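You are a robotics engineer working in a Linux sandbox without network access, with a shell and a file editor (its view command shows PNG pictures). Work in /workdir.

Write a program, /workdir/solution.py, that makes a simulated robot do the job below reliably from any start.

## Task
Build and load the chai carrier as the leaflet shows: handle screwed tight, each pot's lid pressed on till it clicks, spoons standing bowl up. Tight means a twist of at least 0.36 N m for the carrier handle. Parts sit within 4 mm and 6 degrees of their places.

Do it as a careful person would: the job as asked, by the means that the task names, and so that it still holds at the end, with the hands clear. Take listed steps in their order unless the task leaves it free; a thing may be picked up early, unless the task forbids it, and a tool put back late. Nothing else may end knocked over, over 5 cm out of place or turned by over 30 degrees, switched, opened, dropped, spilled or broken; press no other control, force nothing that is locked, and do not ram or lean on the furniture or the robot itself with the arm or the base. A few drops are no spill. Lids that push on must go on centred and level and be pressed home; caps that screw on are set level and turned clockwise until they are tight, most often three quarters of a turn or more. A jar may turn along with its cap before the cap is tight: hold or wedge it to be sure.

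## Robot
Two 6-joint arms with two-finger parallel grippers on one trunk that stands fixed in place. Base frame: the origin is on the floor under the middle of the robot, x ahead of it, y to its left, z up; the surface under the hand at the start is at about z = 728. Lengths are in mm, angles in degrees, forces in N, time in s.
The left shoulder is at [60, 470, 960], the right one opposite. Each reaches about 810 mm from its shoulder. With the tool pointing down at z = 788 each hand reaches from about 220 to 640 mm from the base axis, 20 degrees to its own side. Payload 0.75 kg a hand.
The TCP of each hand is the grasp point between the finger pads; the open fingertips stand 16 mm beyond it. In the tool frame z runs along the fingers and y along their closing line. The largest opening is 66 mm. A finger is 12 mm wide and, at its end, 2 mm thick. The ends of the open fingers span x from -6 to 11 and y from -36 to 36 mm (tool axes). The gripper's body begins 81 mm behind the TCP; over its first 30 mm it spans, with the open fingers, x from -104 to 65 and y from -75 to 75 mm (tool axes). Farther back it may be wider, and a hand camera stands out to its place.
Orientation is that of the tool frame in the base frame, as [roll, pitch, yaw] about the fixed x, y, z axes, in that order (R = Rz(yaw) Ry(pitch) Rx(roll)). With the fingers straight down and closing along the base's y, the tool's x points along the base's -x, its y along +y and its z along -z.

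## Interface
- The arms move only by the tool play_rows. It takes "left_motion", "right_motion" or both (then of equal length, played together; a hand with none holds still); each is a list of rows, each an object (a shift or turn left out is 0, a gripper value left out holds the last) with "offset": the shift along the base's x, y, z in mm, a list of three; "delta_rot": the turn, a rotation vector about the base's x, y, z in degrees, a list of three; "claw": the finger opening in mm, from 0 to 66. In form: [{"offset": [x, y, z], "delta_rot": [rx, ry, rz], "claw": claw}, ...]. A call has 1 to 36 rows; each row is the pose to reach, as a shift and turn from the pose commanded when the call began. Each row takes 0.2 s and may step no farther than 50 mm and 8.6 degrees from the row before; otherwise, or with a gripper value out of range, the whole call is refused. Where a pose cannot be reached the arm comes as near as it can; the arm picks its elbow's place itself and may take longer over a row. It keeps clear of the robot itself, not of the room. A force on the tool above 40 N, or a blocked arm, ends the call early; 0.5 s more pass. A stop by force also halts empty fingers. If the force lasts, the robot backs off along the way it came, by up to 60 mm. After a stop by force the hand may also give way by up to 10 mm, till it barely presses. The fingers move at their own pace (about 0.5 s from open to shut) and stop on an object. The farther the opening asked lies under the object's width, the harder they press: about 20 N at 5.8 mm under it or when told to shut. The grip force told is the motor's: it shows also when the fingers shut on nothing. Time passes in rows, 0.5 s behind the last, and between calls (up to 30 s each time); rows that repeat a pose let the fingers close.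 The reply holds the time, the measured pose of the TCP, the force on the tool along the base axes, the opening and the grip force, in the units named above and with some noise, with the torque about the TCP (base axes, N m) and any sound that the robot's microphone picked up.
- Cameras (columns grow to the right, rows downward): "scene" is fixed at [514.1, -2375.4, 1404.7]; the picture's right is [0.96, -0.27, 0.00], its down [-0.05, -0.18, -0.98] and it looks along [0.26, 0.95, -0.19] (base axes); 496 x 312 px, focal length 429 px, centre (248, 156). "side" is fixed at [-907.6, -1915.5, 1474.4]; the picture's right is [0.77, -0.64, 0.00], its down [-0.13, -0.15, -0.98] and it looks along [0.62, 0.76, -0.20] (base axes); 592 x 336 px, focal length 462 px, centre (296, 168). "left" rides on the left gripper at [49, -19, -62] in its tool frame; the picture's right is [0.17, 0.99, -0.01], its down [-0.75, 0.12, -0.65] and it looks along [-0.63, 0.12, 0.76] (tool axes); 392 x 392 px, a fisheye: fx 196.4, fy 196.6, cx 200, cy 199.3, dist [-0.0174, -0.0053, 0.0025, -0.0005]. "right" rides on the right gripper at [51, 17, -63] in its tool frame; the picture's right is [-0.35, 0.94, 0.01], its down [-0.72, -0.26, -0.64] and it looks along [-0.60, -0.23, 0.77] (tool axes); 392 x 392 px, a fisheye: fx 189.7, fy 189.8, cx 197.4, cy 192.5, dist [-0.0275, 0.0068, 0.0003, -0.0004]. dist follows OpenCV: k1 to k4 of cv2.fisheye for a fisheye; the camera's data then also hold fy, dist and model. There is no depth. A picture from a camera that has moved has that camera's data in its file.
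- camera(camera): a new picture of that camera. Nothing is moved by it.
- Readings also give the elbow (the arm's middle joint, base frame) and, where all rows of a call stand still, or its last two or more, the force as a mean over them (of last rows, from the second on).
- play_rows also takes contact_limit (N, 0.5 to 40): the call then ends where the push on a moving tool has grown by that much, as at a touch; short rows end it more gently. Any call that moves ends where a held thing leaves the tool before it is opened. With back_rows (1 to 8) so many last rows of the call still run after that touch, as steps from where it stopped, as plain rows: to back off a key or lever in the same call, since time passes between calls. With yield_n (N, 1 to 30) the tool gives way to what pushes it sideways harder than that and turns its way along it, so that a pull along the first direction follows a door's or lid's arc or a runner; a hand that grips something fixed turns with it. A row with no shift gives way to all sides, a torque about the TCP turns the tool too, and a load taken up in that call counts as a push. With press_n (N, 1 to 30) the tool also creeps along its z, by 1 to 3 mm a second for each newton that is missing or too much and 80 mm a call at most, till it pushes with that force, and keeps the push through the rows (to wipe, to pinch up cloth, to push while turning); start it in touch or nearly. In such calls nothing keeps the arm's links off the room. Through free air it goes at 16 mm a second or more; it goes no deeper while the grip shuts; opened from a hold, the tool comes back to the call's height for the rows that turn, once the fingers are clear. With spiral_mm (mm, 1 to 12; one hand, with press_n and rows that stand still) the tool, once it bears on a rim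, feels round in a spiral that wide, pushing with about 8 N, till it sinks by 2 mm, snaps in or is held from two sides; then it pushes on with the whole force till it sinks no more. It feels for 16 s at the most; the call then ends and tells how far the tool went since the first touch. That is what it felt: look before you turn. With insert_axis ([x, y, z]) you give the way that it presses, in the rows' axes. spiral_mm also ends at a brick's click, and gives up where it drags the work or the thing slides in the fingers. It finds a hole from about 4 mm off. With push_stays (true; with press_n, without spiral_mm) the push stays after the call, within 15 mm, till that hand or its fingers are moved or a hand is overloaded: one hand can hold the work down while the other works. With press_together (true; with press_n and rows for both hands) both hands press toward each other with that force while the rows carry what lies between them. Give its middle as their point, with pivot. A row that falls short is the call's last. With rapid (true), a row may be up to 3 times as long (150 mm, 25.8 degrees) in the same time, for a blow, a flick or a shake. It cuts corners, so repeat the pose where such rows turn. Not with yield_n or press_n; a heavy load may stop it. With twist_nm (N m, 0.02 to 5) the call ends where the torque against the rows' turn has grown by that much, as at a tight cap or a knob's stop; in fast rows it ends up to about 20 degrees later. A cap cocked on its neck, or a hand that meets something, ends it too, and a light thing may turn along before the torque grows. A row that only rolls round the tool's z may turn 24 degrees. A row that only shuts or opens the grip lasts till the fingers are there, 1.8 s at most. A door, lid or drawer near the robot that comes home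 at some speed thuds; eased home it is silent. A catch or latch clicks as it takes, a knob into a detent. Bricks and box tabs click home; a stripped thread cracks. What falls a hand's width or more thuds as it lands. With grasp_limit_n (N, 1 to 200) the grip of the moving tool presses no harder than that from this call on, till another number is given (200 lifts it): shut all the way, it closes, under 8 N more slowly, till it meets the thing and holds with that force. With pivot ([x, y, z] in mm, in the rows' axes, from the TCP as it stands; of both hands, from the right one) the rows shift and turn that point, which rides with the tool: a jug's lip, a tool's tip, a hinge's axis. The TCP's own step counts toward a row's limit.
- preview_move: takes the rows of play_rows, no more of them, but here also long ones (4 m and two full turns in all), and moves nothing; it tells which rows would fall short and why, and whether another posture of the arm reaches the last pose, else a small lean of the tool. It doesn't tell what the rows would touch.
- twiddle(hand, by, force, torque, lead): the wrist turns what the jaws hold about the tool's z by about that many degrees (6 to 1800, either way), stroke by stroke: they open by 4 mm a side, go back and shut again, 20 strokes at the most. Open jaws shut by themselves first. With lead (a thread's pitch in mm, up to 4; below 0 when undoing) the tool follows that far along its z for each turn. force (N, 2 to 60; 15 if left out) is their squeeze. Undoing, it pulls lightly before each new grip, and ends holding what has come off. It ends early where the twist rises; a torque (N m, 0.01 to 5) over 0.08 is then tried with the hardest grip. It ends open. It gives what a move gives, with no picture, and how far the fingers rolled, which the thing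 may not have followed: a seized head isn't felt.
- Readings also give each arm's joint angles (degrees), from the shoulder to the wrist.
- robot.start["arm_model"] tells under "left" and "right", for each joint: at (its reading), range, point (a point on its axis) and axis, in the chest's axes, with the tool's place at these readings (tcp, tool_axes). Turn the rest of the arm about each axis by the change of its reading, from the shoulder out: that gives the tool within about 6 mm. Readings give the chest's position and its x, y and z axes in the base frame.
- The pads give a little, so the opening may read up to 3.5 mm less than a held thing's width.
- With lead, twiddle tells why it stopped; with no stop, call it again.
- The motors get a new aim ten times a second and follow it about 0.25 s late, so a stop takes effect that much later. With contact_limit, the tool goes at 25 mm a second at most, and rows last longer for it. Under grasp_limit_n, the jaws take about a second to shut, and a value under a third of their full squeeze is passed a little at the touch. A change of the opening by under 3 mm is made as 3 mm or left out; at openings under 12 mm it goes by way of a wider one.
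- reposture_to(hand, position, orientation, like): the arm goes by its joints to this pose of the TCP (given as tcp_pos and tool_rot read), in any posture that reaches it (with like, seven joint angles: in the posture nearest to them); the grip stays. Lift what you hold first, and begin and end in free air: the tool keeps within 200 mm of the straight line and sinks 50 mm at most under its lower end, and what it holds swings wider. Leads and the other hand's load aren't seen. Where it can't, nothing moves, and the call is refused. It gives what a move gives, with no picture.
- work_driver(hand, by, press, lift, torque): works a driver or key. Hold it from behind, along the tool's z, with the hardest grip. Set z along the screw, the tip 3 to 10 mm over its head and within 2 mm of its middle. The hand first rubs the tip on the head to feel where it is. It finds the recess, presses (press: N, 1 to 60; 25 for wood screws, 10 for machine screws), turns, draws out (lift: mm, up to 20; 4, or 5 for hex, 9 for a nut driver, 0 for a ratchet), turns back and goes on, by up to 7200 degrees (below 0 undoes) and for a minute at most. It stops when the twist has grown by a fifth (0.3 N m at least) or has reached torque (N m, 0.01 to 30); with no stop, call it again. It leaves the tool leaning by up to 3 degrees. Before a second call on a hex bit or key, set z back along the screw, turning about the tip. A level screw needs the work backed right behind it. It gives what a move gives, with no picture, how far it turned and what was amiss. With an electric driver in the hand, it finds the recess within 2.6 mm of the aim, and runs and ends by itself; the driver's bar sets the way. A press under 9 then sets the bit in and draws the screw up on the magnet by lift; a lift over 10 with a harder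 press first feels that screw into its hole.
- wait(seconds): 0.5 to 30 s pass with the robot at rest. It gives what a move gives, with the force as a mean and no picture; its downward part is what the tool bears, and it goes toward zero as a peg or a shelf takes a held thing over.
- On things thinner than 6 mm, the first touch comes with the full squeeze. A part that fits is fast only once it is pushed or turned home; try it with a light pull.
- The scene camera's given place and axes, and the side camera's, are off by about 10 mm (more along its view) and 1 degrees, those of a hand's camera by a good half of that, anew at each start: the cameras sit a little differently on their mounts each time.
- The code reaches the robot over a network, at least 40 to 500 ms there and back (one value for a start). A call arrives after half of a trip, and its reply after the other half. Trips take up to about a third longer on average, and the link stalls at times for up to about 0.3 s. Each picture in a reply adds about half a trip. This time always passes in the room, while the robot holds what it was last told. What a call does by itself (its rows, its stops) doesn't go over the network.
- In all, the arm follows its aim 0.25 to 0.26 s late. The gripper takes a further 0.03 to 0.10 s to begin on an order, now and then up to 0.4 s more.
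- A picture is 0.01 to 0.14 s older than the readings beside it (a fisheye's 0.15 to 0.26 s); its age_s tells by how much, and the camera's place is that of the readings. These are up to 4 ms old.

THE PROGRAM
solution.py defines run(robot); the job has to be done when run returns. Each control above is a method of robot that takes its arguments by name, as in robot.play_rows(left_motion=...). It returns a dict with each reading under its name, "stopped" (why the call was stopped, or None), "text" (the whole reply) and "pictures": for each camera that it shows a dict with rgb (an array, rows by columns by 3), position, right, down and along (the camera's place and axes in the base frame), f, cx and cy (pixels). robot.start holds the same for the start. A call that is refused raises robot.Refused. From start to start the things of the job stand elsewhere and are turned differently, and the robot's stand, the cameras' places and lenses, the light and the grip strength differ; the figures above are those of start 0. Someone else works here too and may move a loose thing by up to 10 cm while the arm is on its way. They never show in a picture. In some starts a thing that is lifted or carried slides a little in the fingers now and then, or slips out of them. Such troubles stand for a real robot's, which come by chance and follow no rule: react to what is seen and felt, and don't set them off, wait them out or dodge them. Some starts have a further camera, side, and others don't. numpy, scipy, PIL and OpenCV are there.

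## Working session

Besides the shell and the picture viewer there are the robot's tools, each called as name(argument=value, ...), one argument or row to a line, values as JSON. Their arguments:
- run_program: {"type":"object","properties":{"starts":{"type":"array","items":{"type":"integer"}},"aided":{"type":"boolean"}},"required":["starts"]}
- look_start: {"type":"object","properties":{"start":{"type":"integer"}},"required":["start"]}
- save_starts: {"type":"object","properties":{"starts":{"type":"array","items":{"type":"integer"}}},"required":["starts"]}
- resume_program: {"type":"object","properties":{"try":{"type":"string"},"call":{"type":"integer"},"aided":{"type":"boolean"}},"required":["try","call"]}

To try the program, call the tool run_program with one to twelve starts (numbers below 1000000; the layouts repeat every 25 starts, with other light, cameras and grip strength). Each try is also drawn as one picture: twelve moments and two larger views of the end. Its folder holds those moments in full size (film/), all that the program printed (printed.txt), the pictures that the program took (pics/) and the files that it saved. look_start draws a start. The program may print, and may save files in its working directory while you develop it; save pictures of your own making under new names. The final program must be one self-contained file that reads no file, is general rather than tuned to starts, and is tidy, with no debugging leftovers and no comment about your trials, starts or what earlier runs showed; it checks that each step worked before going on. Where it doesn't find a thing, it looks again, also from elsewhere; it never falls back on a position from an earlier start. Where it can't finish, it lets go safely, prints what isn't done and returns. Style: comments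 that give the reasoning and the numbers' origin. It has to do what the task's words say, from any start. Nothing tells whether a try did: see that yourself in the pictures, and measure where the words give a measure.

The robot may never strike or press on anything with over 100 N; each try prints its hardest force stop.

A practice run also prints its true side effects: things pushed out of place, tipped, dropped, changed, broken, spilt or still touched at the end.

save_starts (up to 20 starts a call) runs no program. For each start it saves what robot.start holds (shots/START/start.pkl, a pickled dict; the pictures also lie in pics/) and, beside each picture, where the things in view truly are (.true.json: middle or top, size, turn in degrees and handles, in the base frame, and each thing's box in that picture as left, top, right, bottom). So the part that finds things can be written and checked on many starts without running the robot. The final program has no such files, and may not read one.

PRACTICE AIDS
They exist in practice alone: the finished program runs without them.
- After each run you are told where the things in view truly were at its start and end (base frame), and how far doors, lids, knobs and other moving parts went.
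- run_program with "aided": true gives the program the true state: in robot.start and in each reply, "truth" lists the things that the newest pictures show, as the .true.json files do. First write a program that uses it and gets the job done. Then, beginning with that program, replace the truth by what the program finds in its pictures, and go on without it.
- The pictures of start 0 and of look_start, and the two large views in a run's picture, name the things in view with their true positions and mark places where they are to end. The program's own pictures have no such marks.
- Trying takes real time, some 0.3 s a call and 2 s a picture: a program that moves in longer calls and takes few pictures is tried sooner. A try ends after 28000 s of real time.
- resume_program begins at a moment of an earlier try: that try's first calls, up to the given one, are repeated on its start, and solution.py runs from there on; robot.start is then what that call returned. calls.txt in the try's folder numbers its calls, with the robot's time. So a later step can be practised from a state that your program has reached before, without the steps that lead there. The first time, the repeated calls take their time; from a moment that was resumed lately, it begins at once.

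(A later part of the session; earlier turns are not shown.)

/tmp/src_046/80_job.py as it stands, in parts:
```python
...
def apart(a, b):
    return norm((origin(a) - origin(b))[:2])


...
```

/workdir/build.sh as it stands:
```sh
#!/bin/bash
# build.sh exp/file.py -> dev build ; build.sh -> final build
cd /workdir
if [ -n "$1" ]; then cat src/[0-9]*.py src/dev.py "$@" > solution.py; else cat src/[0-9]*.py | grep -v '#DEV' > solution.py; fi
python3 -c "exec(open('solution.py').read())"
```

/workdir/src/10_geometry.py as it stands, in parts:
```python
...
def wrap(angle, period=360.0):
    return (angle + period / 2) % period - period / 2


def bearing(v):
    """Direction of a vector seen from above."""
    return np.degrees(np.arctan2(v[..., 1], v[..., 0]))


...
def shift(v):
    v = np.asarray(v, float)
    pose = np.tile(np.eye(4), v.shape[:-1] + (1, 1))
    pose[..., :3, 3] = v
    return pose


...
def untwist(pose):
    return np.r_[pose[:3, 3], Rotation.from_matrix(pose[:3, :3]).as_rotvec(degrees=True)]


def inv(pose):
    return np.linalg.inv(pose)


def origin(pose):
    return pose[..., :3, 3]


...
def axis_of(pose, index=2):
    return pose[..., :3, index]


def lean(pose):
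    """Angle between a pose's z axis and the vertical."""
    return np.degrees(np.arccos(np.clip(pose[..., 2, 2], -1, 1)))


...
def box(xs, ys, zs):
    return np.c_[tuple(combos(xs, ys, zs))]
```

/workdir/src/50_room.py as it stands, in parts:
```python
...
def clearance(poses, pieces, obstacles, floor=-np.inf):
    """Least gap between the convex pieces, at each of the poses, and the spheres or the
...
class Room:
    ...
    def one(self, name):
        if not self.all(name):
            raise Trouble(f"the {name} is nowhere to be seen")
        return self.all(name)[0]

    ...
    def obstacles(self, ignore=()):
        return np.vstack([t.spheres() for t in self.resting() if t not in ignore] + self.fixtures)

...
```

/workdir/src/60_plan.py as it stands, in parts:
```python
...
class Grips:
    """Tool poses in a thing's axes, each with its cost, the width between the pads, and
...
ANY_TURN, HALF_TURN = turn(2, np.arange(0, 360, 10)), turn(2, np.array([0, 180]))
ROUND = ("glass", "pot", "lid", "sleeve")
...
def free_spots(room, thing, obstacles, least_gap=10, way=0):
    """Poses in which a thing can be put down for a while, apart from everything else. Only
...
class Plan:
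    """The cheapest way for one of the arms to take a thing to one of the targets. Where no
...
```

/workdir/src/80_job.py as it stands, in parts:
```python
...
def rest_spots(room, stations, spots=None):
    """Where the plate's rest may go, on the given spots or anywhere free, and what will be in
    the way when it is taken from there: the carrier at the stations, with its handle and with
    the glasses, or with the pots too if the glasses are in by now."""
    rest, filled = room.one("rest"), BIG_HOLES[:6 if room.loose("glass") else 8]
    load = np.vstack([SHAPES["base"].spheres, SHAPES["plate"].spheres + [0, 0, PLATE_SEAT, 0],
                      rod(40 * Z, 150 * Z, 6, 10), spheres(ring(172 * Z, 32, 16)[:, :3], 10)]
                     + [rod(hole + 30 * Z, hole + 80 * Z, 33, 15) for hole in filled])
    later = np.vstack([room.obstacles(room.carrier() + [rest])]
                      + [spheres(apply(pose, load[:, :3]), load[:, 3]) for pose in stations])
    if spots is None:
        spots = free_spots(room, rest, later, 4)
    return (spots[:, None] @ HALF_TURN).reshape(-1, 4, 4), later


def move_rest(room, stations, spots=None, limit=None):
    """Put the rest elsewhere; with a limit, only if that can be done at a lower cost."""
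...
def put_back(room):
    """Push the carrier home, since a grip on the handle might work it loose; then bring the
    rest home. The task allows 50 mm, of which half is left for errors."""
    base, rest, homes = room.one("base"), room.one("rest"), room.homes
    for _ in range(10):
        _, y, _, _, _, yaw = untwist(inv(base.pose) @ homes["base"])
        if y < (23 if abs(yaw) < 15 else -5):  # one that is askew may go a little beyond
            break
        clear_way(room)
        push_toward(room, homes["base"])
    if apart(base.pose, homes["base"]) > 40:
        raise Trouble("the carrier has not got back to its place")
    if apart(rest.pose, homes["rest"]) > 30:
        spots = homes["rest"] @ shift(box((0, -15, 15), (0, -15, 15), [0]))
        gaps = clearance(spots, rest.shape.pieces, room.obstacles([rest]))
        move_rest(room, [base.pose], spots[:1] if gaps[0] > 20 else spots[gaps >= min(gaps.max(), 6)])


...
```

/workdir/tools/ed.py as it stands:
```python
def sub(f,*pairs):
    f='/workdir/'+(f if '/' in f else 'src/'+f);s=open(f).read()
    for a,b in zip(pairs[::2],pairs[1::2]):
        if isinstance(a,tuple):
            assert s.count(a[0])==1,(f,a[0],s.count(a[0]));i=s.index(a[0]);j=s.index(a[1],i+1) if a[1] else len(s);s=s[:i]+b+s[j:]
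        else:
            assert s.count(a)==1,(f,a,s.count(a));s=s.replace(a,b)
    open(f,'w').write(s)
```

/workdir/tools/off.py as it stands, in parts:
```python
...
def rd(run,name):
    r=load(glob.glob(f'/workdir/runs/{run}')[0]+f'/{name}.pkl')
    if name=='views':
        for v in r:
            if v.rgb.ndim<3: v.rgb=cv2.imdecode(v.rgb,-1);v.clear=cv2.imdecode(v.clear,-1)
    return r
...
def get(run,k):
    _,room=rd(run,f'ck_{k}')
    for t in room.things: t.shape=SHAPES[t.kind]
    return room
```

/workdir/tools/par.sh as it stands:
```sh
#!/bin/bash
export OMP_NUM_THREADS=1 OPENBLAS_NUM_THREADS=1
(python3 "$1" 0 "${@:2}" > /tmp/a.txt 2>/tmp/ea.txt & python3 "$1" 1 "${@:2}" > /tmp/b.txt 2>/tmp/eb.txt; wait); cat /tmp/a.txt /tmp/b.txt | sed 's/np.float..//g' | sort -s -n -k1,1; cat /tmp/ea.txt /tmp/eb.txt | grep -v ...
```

```bash
cd /workdir/tools && cat > x.py <<'E'
from off import *
for d in sorted(glob.glob('/workdir/runs/06[47]*/ck_18.pkl')):
    run=d.split('/')[-2];room=get(run,18)
    r=room.one('rest').pose;h=room.homes['rest']
    print(run, (origin(r)-origin(h))[:2], round(wrap(bearing(axis_of(r,0))-bearing(axis_of(h,0)))))
E
python3 x.py; cd ..; ./build.sh exp/full.py; grep -n "def apart" -A6 src/*.py; cat src/60_plan.py
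```

```text
064_start212 [  3.81 -11.97] 0
064_start213 [-0.27 -0.1 ] -1
064_start215 [-16.5  13. ] -1
064_start216 [-0.28  0.01] 180
064_start217 [-16.94  16.64] 0
064_start218 [1.33 1.61] 0
064_start219 [1.33 0.2 ] 0
064_start893 [ 0.39 -0.41] -180
064_start914 [ -8.43 -17.5 ] -180
067_start214 [0.23 0.66] 179
067_start221 [1.3  1.68] -180
067_start222 [-14.23  13.8 ] 180
067_start223 [-14.78  13.72] 180
067_start224 [2.31 2.  ] 0
067_start225 [1.08 2.89] 0
067_start226 [0.42 0.9 ] 0
067_start228 [-16.73 -10.91] 0
067_start229 [-18.02  12.29] 180
067_start230 [-15.28 -13.86] 0
067_start55 [-12.98  16.05] 0
067_start80 [-15.38 -13.2 ] 0
src/10_geometry.py:88:def apart(a, b):
src/10_geometry.py-89-    """The level distance between two poses."""
src/10_geometry.py-90-    return norm((origin(a) - origin(b))[:2])
src/10_geometry.py-91-
src/10_geometry.py-92-
src/10_geometry.py-93-def axis_of(pose, index=2):
src/10_geometry.py-94-    return pose[..., :3, index]
# --------------------------------------------------------------------------------------
# Choosing how to hold a thing, so that one grip serves both to take and to place it.
# --------------------------------------------------------------------------------------
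class Grips:
    """Tool poses in a thing's axes, each with its cost, the width between the pads, and
    the opening to come with. `ends` are the same grips at the time of placing."""

    def __init__(self, *families):
        self.families, rows = families, []
        for point, azimuths, tilts, short, width, opening, cost, *rolled in families:
            azimuth, tilt, roll = combos(azimuths, tilts, (0, 180))
            # The pads' middle line lies 2.5 mm off the TCP.
            poses = aimed(point, azimuth, tilt, roll + sum(rolled)) @ shift([-2.5, 0, -short])
            rows.append((poses, cost + (tilt / 50)**2, 0 * tilt + width, 0 * tilt + opening))
        self.poses, self.costs, self.widths, self.openings = map(np.concatenate, zip(*rows))
        self.ends = self


TILTS, FINE_TILTS = np.arange(0, 71, 7), np.arange(0, 43, 2)
GRIPS = {  # where the fingers aim, azimuths, tilts, how far short the TCP stays, width, opening, cost
    # A glass at the limit of the reach is taken with the very tips.
    "glass": Grips((72 * Z, [0], TILTS, 0, 54, 66, 0), (76 * Z, [0], TILTS[7:], 12, 54, 66, 1.5),
                   *[(79 * Z, [0], (56, 60, 64, 68), short, 53, 66, short / 5) for short in (19, 23, 27)]),
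    "pot": Grips((60 * Z, [0], TILTS, 2, 49.5, 66, 0)),
    "lid": Grips((24.5 * Z, [0], TILTS, 6.5, 16, 34, 0)),
    "sleeve": Grips((26 * Z, [0], TILTS, 3, 22, 40, 0.15), (28 * Z, [0], (37, 39, 41), 7, 22, 40, 0)),
    # A spoon is held by its stem: its rounded bowl would swivel between the pads. Steep
    # fingers have to pass the bowl's flat faces; slanting ones reach under it from any side.
    "spoon": Grips((77 * Z, [0], np.arange(0, 71, 2.5), 10, 6, 22, 0),
                   (67 * Z, np.arange(15, 180, 15), TILTS[6:], 10, 6, 22, 0.3),
                   (67 * Z, [90], np.arange(42, 127, 7), 14, 6, 22, 1)),
    # The handle by its stem where it balances, by its bar from above, or, as it lies, across its bar.
    "handle": Grips(*[(z * Z, [90], np.arange(35, 127, 7), 10, 8, 26, cost) for z, cost in ((62, 1), (74, 0.1), (82, 0), (88, 0.1))],
                    (70 * Z, [70, 110], np.arange(42, 127, 14), 11.5, 8, 20, 0.8),
                    (92 * Z, [60, 68, 112, 120], np.arange(56, 99, 7), 11.5, 8, 20, 1.2),
                    (105 * Z, [90], np.arange(76, 127, 14), 10, 8, 26, 1),
                    (BAR_HEIGHT * Z, [0], TILTS[:4], 4, 18.5, 40, 0),
                    *[([x, 0, BAR_HEIGHT], np.arange(48, 133, 7), [76, 90], 9, 17, 31, 1, 90) for x in (24, -24)]),
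    # The plate is held by a web between two holes near its middle; farther out it twists free.
    "plate": Grips(([50, 0, -1.5], [0, 180], FINE_TILTS, 6, 28, 50, 1.5),
                   ([0, 40, -1.5], [270], FINE_TILTS, 6, 48, 66, 0), ([0, 40, -1.5], [90], FINE_TILTS, 6, 48, 66, 1)),
    "rest": Grips(*[([89, y, 10], [90, 270], np.arange(0, 50, 4), 9, 12, 26, abs(y) / 100)
                    for y in (45, 24, -24, -45)]),
}
# A part that has toppled may also be taken by its middle, to be turned round as it lies.
TOPPLED_GRIPS = {kind: Grips(*GRIPS[kind].families, (z * Z, [0], np.arange(63, 141, 7), short, width, opening, 0))
                 for kind, z, short, width, opening in (("glass", 48, 2, 50.5, 66), ("pot", 38, 2, 49.5, 66), ("sleeve", 17, 10, 22, 40))}
CAMERA_AT = [50, 0, -62]  # in the tool's axes, about the same for both hands
# A camera that looks straight along a pot cannot tell its lean.
GRIPS["pot"].costs += 1.5 * (norm(apply(GRIPS["pot"].poses, [CAMERA_AT])[:, 0, :2]) < 33)
# It does not see a spoon's tip that lies behind the fingers, whose ends are 28 degrees in from it.
_sight = unit(origin(inv(GRIPS["spoon"].poses)) - CAMERA_AT)
GRIPS["spoon"].costs += 5 * (_sight[:, 0] < -np.sin(np.radians(22)))
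# In a grip of under 31 N the plate sags about the closing line, till the fingers jam in its
# holes at a tilt of about 44 degrees. The nearer the grip is to that tilt, the better.
FIRM_GRIP = 31
SAGGING_GRIPS, _sagged = [Grips(([50, 0, -1.5], [180], tilts, 5, 28, 50, 2), ([0, 40, -1.5], [270], tilts, 5, 48, 66, 0))
                          for tilts in (FINE_TILTS, 44 + 0 * FINE_TILTS)]
SAGGING_GRIPS.ends = _sagged
SAGGING_GRIPS.costs += (lean(SAGGING_GRIPS.poses) - lean(_sagged.poses)) / 20
for _grips in (GRIPS["plate"], _sagged):  # a camera that skims the plate tells poorly how it hangs
    _grips.costs += (50 / np.maximum(apply(_grips.poses, [CAMERA_AT])[:, 0, 2], 20))**2
# Once it is on the base, the plate is only pulled or held still, so any web will do.
WEB_GRIPS = Grips(*[([x, 0, -1.5], [0, 180], TILTS[:8], 6, 28, 50, 0) for x in (50, 128, -50, -128)],
                  *[([0, y, -1.5], [90, 270], TILTS[:8], 6, 48, 66, 0) for y in (40, -40)],
                  *[(at, [0, 180], TILTS[:8], 6, 8.5, 30, 1.5) for at in box((50, 128, -50, -128), (70, -70), [-1.5])],
                  *[(at, [90, 270], TILTS[:8], 6, 8.5, 30, 2) for at in box((158, -158), (40, -40), [-1.5])])
# In the carrier, only a spoon's bowl stands out over the glasses. Edge on, it is narrower.
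BOWL_GRIPS = Grips(*[(z * Z, azimuths, TILTS, short, 7, opening, cost) for z, short, cost in ((104, 9, 0), (109, 12, 2))
                     for azimuths, opening in ((np.r_[0:360:10], 34), (np.r_[-30:31:10, 150:211:10], 24))])
# The turns about its own z under which a thing is the same to take, and the same once placed.
ANY_TURN, HALF_TURN = turn(2, np.arange(0, 360, 10)), turn(2, np.array([0, 180]))
ROUND = ("glass", "pot", "lid", "sleeve")
BACK = 48.0  # the hand comes and goes along its fingers from this far off
# How far a thing is lifted to come free, or lowered to go home: the depth of its seat and more.
STROKE = {"glass": 52, "pot": 52, "lid": 25, "sleeve": 66, "spoon": 48, "handle": 30, "plate": 36, "rest": 30}


def rate(room, arm, thing, grips, places, obstacles):
    """The cost of every grip (last axis) on a thing at each of several poses; infinite
    where the hand cannot get there, or cannot come and go freely."""
    stroke = STROKE[thing.kind] * (grips is not BOWL_GRIPS)
    reserve = min(room.reserve, 0) if arm.held is thing else room.reserve
    poses = places[:, None] @ grips.poses
    stops = np.array([poses, poses @ shift(-BACK / 2 * Z), poses @ shift(-BACK * Z),
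                      *[shift(stroke * part * Z) @ poses for part in (1 / 3, 2 / 3, 1)]])
    q, far = backward(arm.shoulder, stops)
    # Room to the limits for later corrections, roughly in millimetres at the fingers.
    spare = np.minimum(q - arm.zeros - JOINT_LOW, JOINT_HIGH + arm.zeros - q) * [4, 4, 2, 0.6, 0.6, 0.6]
    spare = np.minimum(spare.min(-1), WRIST_REACH - far).min(0)
    body = hand_pieces(arm)
    ok = (spare > max(reserve, 0)) & (np.abs(q - q[0]).max((0, -1)) < 35) & (clearance(grips.poses, body, thing.shape.spheres) > reserve)
    gap = np.full(ok.shape, reserve - 2.0)
    gap[ok] = clearance(stops[:, ok].reshape(-1, 4, 4), body, obstacles, room.table).reshape(len(stops), -1).min(0) - 4
    floor = room.table - 30 * (thing.kind == "rest")  # on its low bars, the tips are meant to come that near
    for opening in np.unique(grips.openings):
        some = (gap > reserve - 2) & (grips.openings == opening)
        closing = zip(finger_pieces(opening), finger_pieces(grips.widths[grips.openings == opening].min()))
        fingers = clearance(stops[:, some].reshape(-1, 4, 4), list(map(np.vstack, closing)), obstacles, floor)
        gap[some] = np.minimum(gap[some], fingers.reshape(len(stops), -1).min(0))
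    cost = 1.5 * np.exp(-gap / 5) + np.exp(-np.abs(spare) / 8) + (q[0, ..., 3] / 110)**2 + (q[0, ..., 5] / 300)**2
    cost += 0.7 * np.exp(-np.abs(WRIST_REACH - far[0]) / 20)  # a stretched arm is less steady
    if thing.kind == "rest":  # it comes down some millimetres off, and has to be taken again from there
        around = clearance(places, thing.shape.pieces, obstacles)[:, None]
        cost += 4 * np.exp(-around / 8) + 3 * np.exp(-gap / 8)
    if thing.kind == "handle":  # the plate has to show under its foot, and the picture ends 59 degrees out
        sight = unit(origin(inv(grips.poses @ arm.mount) @ shift(-25 * Z)))
        cost += np.clip((np.degrees(np.arccos(sight[:, 2])) - 59) / 8, 0, 1.5)
        socket = apply(inv(grips.poses), ring(9 * Z, 13, 12)[:, :3]).reshape(-1, 3)  # nor may the fingers hide that
        hidden = behind(map(faces_of, finger_pieces(9, FINGER_SEEN)), socket, origin(arm.mount), 0)
        cost += hidden.reshape(-1, 12).mean(1)**3
    for pose in room.failed:  # what has gone wrong once is tried another way
        cost += np.exp(-norm(origin(poses) - origin(pose)) / 60 - norm(norm(poses[..., :3, :3] - pose[:3, :3])) / 0.6)
    return np.where(gap > reserve - 2, cost, np.inf)


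def free_spots(room, thing, obstacles, least_gap=10, way=0):
    """Poses in which a thing can be put down for a while, apart from everything else. Only
    the ground between the parts as first seen is known to be bare table."""
    if thing.stands_in_hole:  # it is just turned where it stands
        return thing.pose @ ANY_TURN[1:18:2]
    pose, _, period = RESTS[thing.kind][way]
    pose = shift(-apply(pose, thing.shape.middle) * [1, 1, 0]) @ pose
    axes = shift(room.centre) @ turn(2, bearing(axis_of(room.one("base").pose, 0)))
    x, y, yaw = combos(range(-400, 480, 16), range(-96, 330, 16), np.arange(0, period or 1, period / 12 or 1))
    poses = axes @ shift(np.c_[x, y, 0 * x]) @ turn(2, yaw) @ pose
    beyond = (apply(poses, thing.shape.corners)[..., :2] @ room.ground[:, :2].T).max(1) + room.ground[:, 2]
    gap = np.minimum(clearance(poses, thing.shape.pieces, obstacles), 20 - beyond.max(1))
    spacing = np.clip(np.sqrt(np.sum(gap > least_gap)), 8, 40) * (2 if period == 360 else 1)  # a few hundred at most
    found = []
    while gap.max() > least_gap:
        best = gap.argmax()
        found.append(poses[best])
        gap[(yaw == yaw[best]) & (np.hypot(x - x[best], y - y[best]) < spacing)] = 0
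    if thing.kind == "sleeve" and not way:  # small enough to stand between the holes of the ring plate
        found += list(room.one("plate").pose @ shift(box([0], (29, -29), [0])))
    return np.reshape(found, (-1, 4, 4))


class Plan:
    """The cheapest way for one of the arms to take a thing to one of the targets. Where no
    single grip serves well, it leads to a spot where another grip or arm can take over.
    `later` are the obstacles at the time of placing, if they differ from those now."""
    EXTRA_MOVE = 2.5

    def __init__(self, room, thing, targets, arms=None, later=None, relay=False, grips=None):
        arms, grips = arms or room.arms, grips or (TOPPLED_GRIPS if thing.toppled else GRIPS)[thing.kind]
        # What is built in cannot be turned end for end.
        alike = HALF_TURN[:1] if thing.seat is not None else ANY_TURN if thing.kind in ROUND else HALF_TURN
        now = room.obstacles([thing])

        def costs(places, grips=grips, obstacles=now):  # by place, then by arm and grip
            rates = [rate(room, arm, thing, grips, places.reshape(-1, 4, 4), obstacles) + grips.costs / 2 for arm in arms]
            return np.hstack(rates).reshape(*places.shape[:-2], -1)

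        self.thing, self.arm, self.cost = thing, arms[0], np.inf
        if not len(targets):
            return
        taking, placing = costs(thing.pose @ alike), costs(targets, grips.ends, now if later is None else later)
        self.cost, self.final = (taking.min(0) + placing.min(0)).min(), True
        if relay and self.cost > 2 * self.EXTRA_MOVE and taking.min() < np.inf:
            spots = np.vstack([free_spots(room, thing, now, way=way) for way in range(1 + thing.toppled)])
            spots = spots[:, None] @ alike[::2 if thing.kind in ROUND else 1]
            if len(spots):
                passing = np.array([costs(spot) for spot in spots])
                best = passing.min(1)
                onward = (best + placing.min(0)).min(1) + self.EXTRA_MOVE
                onward = np.minimum(onward, ((best[:, None] + best).min(2) + onward).min(1) + self.EXTRA_MOVE)
                total = (best + taking.min(0)).min(1) + onward
                if total.min() < self.cost:
                    self.cost, self.final = total.min(), False
                    targets, placing = spots[total.argmin()], passing[total.argmin()]
        choice = (taking.min(0) + placing.min(0)).argmin()
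        side, i = divmod(choice, len(grips.poses))
        turned = alike[taking[:, choice].argmin()]
        self.grip, self.target = turned @ grips.poses[i], targets[placing[:, choice].argmin()] @ inv(turned)
        self.end_grip = turned @ grips.ends.poses[i]
        self.arm, self.width, self.opening = arms[side], grips.widths[i], grips.openings[i]
```

```bash
cd /workdir/tools && cat > e.py <<'E'
from ed import *
sub('60_plan.py', '''    "rest": Grips(*[([89, y, 10], [90, 270], np.arange(0, 50, 4), 9, 12, 26, abs(y) / 100)
                    for y in (45, 24, -24, -45)]),
''', '''    "rest": Grips(*[(at, [90, 270], np.arange(0, 50, 4), 9, 12, 26, abs(at[1]) / 100)
                    for at in box((89, -89), (45, 24, -24, -45), [10])]),
''', '''        # What is built in cannot be turned end for end.
        alike = HALF_TURN[:1] if thing.seat is not None else ANY_TURN if thing.kind in ROUND else HALF_TURN
''', '''        alike = ANY_TURN if thing.kind in ROUND else HALF_TURN
        if thing.seat is not None or thing.kind == "rest":  # these are not to be turned end for end unasked
            alike = alike[:1]
''')
E
python3 e.py; cat > x.py <<'E'
from off import *
for d in sorted(glob.glob('/workdir/runs/06[47]*/ck_18.pkl')+glob.glob('/workdir/runs/05[012]*/ck_18.pkl'))[int(sys.argv[1])::2]:
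    run=d.split('/')[-2];room=get(run,18);R=rd(run,'rec')
    seen=[r[3][2] for r in R if r[0]=='seen' and r[3][1]=='rest']
    rest=room.one('rest');rest.pose=seen[-2];homes=room.homes
    spots = homes["rest"] @ shift(box((0, -15, 15), (0, -15, 15), [0]))
    gaps = clearance(spots, rest.shape.pieces, room.obstacles([rest]))
    sp=spots[:1] if gaps[0] > 20 else spots[gaps >= min(gaps.max(), 6)]
    both,later=rest_spots(room,[room.one('base').pose],sp)
    a=Plan(room,rest,both,later=later);b=Plan(room,rest,sp,later=later);c=Plan(room,rest,spots[gaps >= min(gaps.max(), 6)],later=later)
    print(run[9:],'turn',round(wrap(bearing(axis_of(rest.pose,0))-bearing(axis_of(homes['rest'],0)))),'both %.1f same %.1f any-spot %.1f'%(a.cost,b.cost,c.cost),a.arm.side,b.arm.side, round(180-lean(b.target@b.grip)))
E
./par.sh x.py
```

```text
55 turn 64 both 2.2 same 2.2 any-spot 2.2 left left 4
80 turn 91 both 1.0 same 1.0 any-spot 1.0 left left 4
175 turn -92 both 1.0 same 1.0 any-spot 0.9 left left 4
176 turn 91 both 1.1 same 1.1 any-spot 1.0 right right 4
178 turn 106 both 2.4 same 2.4 any-spot 2.4 right right 4
179 turn 59 both 1.7 same 2.0 any-spot 1.8 right right 16
180 turn 88 both 1.0 same 1.0 any-spot 1.0 left left 4
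181 turn -78 both 1.5 same 1.5 any-spot 1.5 right right 12
184 turn 104 both 1.2 same 1.2 any-spot 1.0 right right 8
185 turn -92 both 0.9 same 0.9 any-spot 0.9 left left 4
186 turn 92 both 1.8 same 1.8 any-spot 1.8 right right 4
187 turn -17 both 2.7 same 2.7 any-spot 2.7 right right 8
189 turn 120 both 0.9 same 1.0 any-spot 1.0 right right 4
190 turn -78 both 1.1 same 1.1 any-spot 0.9 left left 8
191 turn 1 both 0.9 same 0.9 any-spot 0.9 right right 8
192 turn -46 both 1.3 same 1.3 any-spot 1.0 right right 12
194 turn 92 both 0.9 same 0.9 any-spot 0.9 right right 4
195 turn -10 both 1.9 same 3.2 any-spot 3.2 right right 16
197 turn -55 both 2.2 same 2.2 any-spot 2.2 right right 8
198 turn 75 both 1.7 same 1.7 any-spot 1.5 left left 16
199 turn -90 both 1.0 same 1.0 any-spot 1.0 left left 4
200 turn -93 both 0.9 same 0.9 any-spot 0.9 left left 8
201 turn 91 both 1.1 same 1.1 any-spot 1.0 right right 4
203 turn -59 both 2.7 same 2.7 any-spot 2.5 right right 0
204 turn 58 both 1.5 same 1.7 any-spot 1.6 right right 16
205 turn 87 both 1.1 same 1.1 any-spot 1.1 left left 8
207 turn 92 both 1.1 same 1.5 any-spot 1.3 right right 12
208 turn -89 both 1.1 same 1.4 any-spot 1.4 right right 4
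209 turn -92 both 0.9 same 0.9 any-spot 0.9 left left 4
210 turn -93 both 1.0 same 1.0 any-spot 1.0 left left 4
211 turn 92 both 1.5 same 1.5 any-spot 1.5 right right 8
212 turn -16 both 3.4 same 3.4 any-spot 3.4 right right 12
213 turn -90 both 0.9 same 0.9 any-spot 0.9 left left 4
214 turn 120 both 1.3 same 1.5 any-spot 1.3 right right 8
215 turn -78 both 0.9 same 0.9 any-spot 0.9 left left 4
216 turn 92 both 1.1 same 1.1 any-spot 1.0 left left 12
217 turn -46 both 1.0 same 1.0 any-spot 1.0 right right 8
218 turn 29 both 1.3 same 1.3 any-spot 1.1 right right 16
219 turn 90 both 1.1 same 1.1 any-spot 0.9 right right 4
221 turn 87 both 1.4 same 1.4 any-spot 1.2 right right 8
222 turn 78 both 1.1 same 1.2 any-spot 1.2 right right 8
223 turn -11 both 1.1 same 1.3 any-spot 1.1 right right 0
223 turn -3 both 1.1 same 1.4 any-spot 1.4 right right 0
224 turn -8 both 3.5 same 3.5 any-spot 3.3 right right 12
225 turn -92 both 0.9 same 0.9 any-spot 0.9 left left 4
226 turn 91 both 1.0 same 1.0 any-spot 1.0 right right 4
228 turn 90 both 2.3 same 2.3 any-spot 2.3 right right 8
229 turn 88 both 4.2 same 4.3 any-spot 4.3 left left 4
230 turn 86 both 1.0 same 1.0 any-spot 1.0 left left 4
248 turn -12 both 1.2 same 1.7 any-spot 1.2 right right 8
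893 turn 47 both 1.5 same 1.7 any-spot 1.4 right right 12
914 turn -89 both 1.5 same 1.8 any-spot 1.8 right right 16
```

```bash
cd /workdir/tools && cat > e.py <<'E'
from ed import *
sub('80_job.py', '''        spots = free_spots(room, rest, later, 4)
    return (spots[:, None] @ HALF_TURN).reshape(-1, 4, 4), later
''', '''        spots = (free_spots(room, rest, later, 4)[:, None] @ HALF_TURN).reshape(-1, 4, 4)
    return spots, later
''', '''    if apart(rest.pose, homes["rest"]) > 30:
        spots = homes["rest"] @ shift(box((0, -15, 15), (0, -15, 15), [0]))
        gaps = clearance(spots, rest.shape.pieces, room.obstacles([rest]))
        move_rest(room, [base.pose], spots[:1] if gaps[0] > 20 else spots[gaps >= min(gaps.max(), 6)])
''', '''    if apart(rest.pose, homes["rest"]) > 30 or abs(wrap(untwist(inv(rest.pose) @ homes["rest"])[5], 180)) > 20:
        spots = homes["rest"] @ shift(box((0, -15, 15), (0, -15, 15), [0]))
        gaps = clearance(spots, rest.shape.pieces, room.obstacles([rest]))
        spots = spots[:1] if gaps[0] > 20 else spots[gaps >= min(gaps.max(), 6)]
        if room.reserve < 0:  # no hand could bring it back as it lay; its two ends are alike
            spots = np.vstack([spots, spots @ HALF_TURN[1]])
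        move_rest(room, [base.pose], spots)
''')
E
python3 e.py; cd ..; ./build.sh exp/full.py
```

```text
(no output)
```

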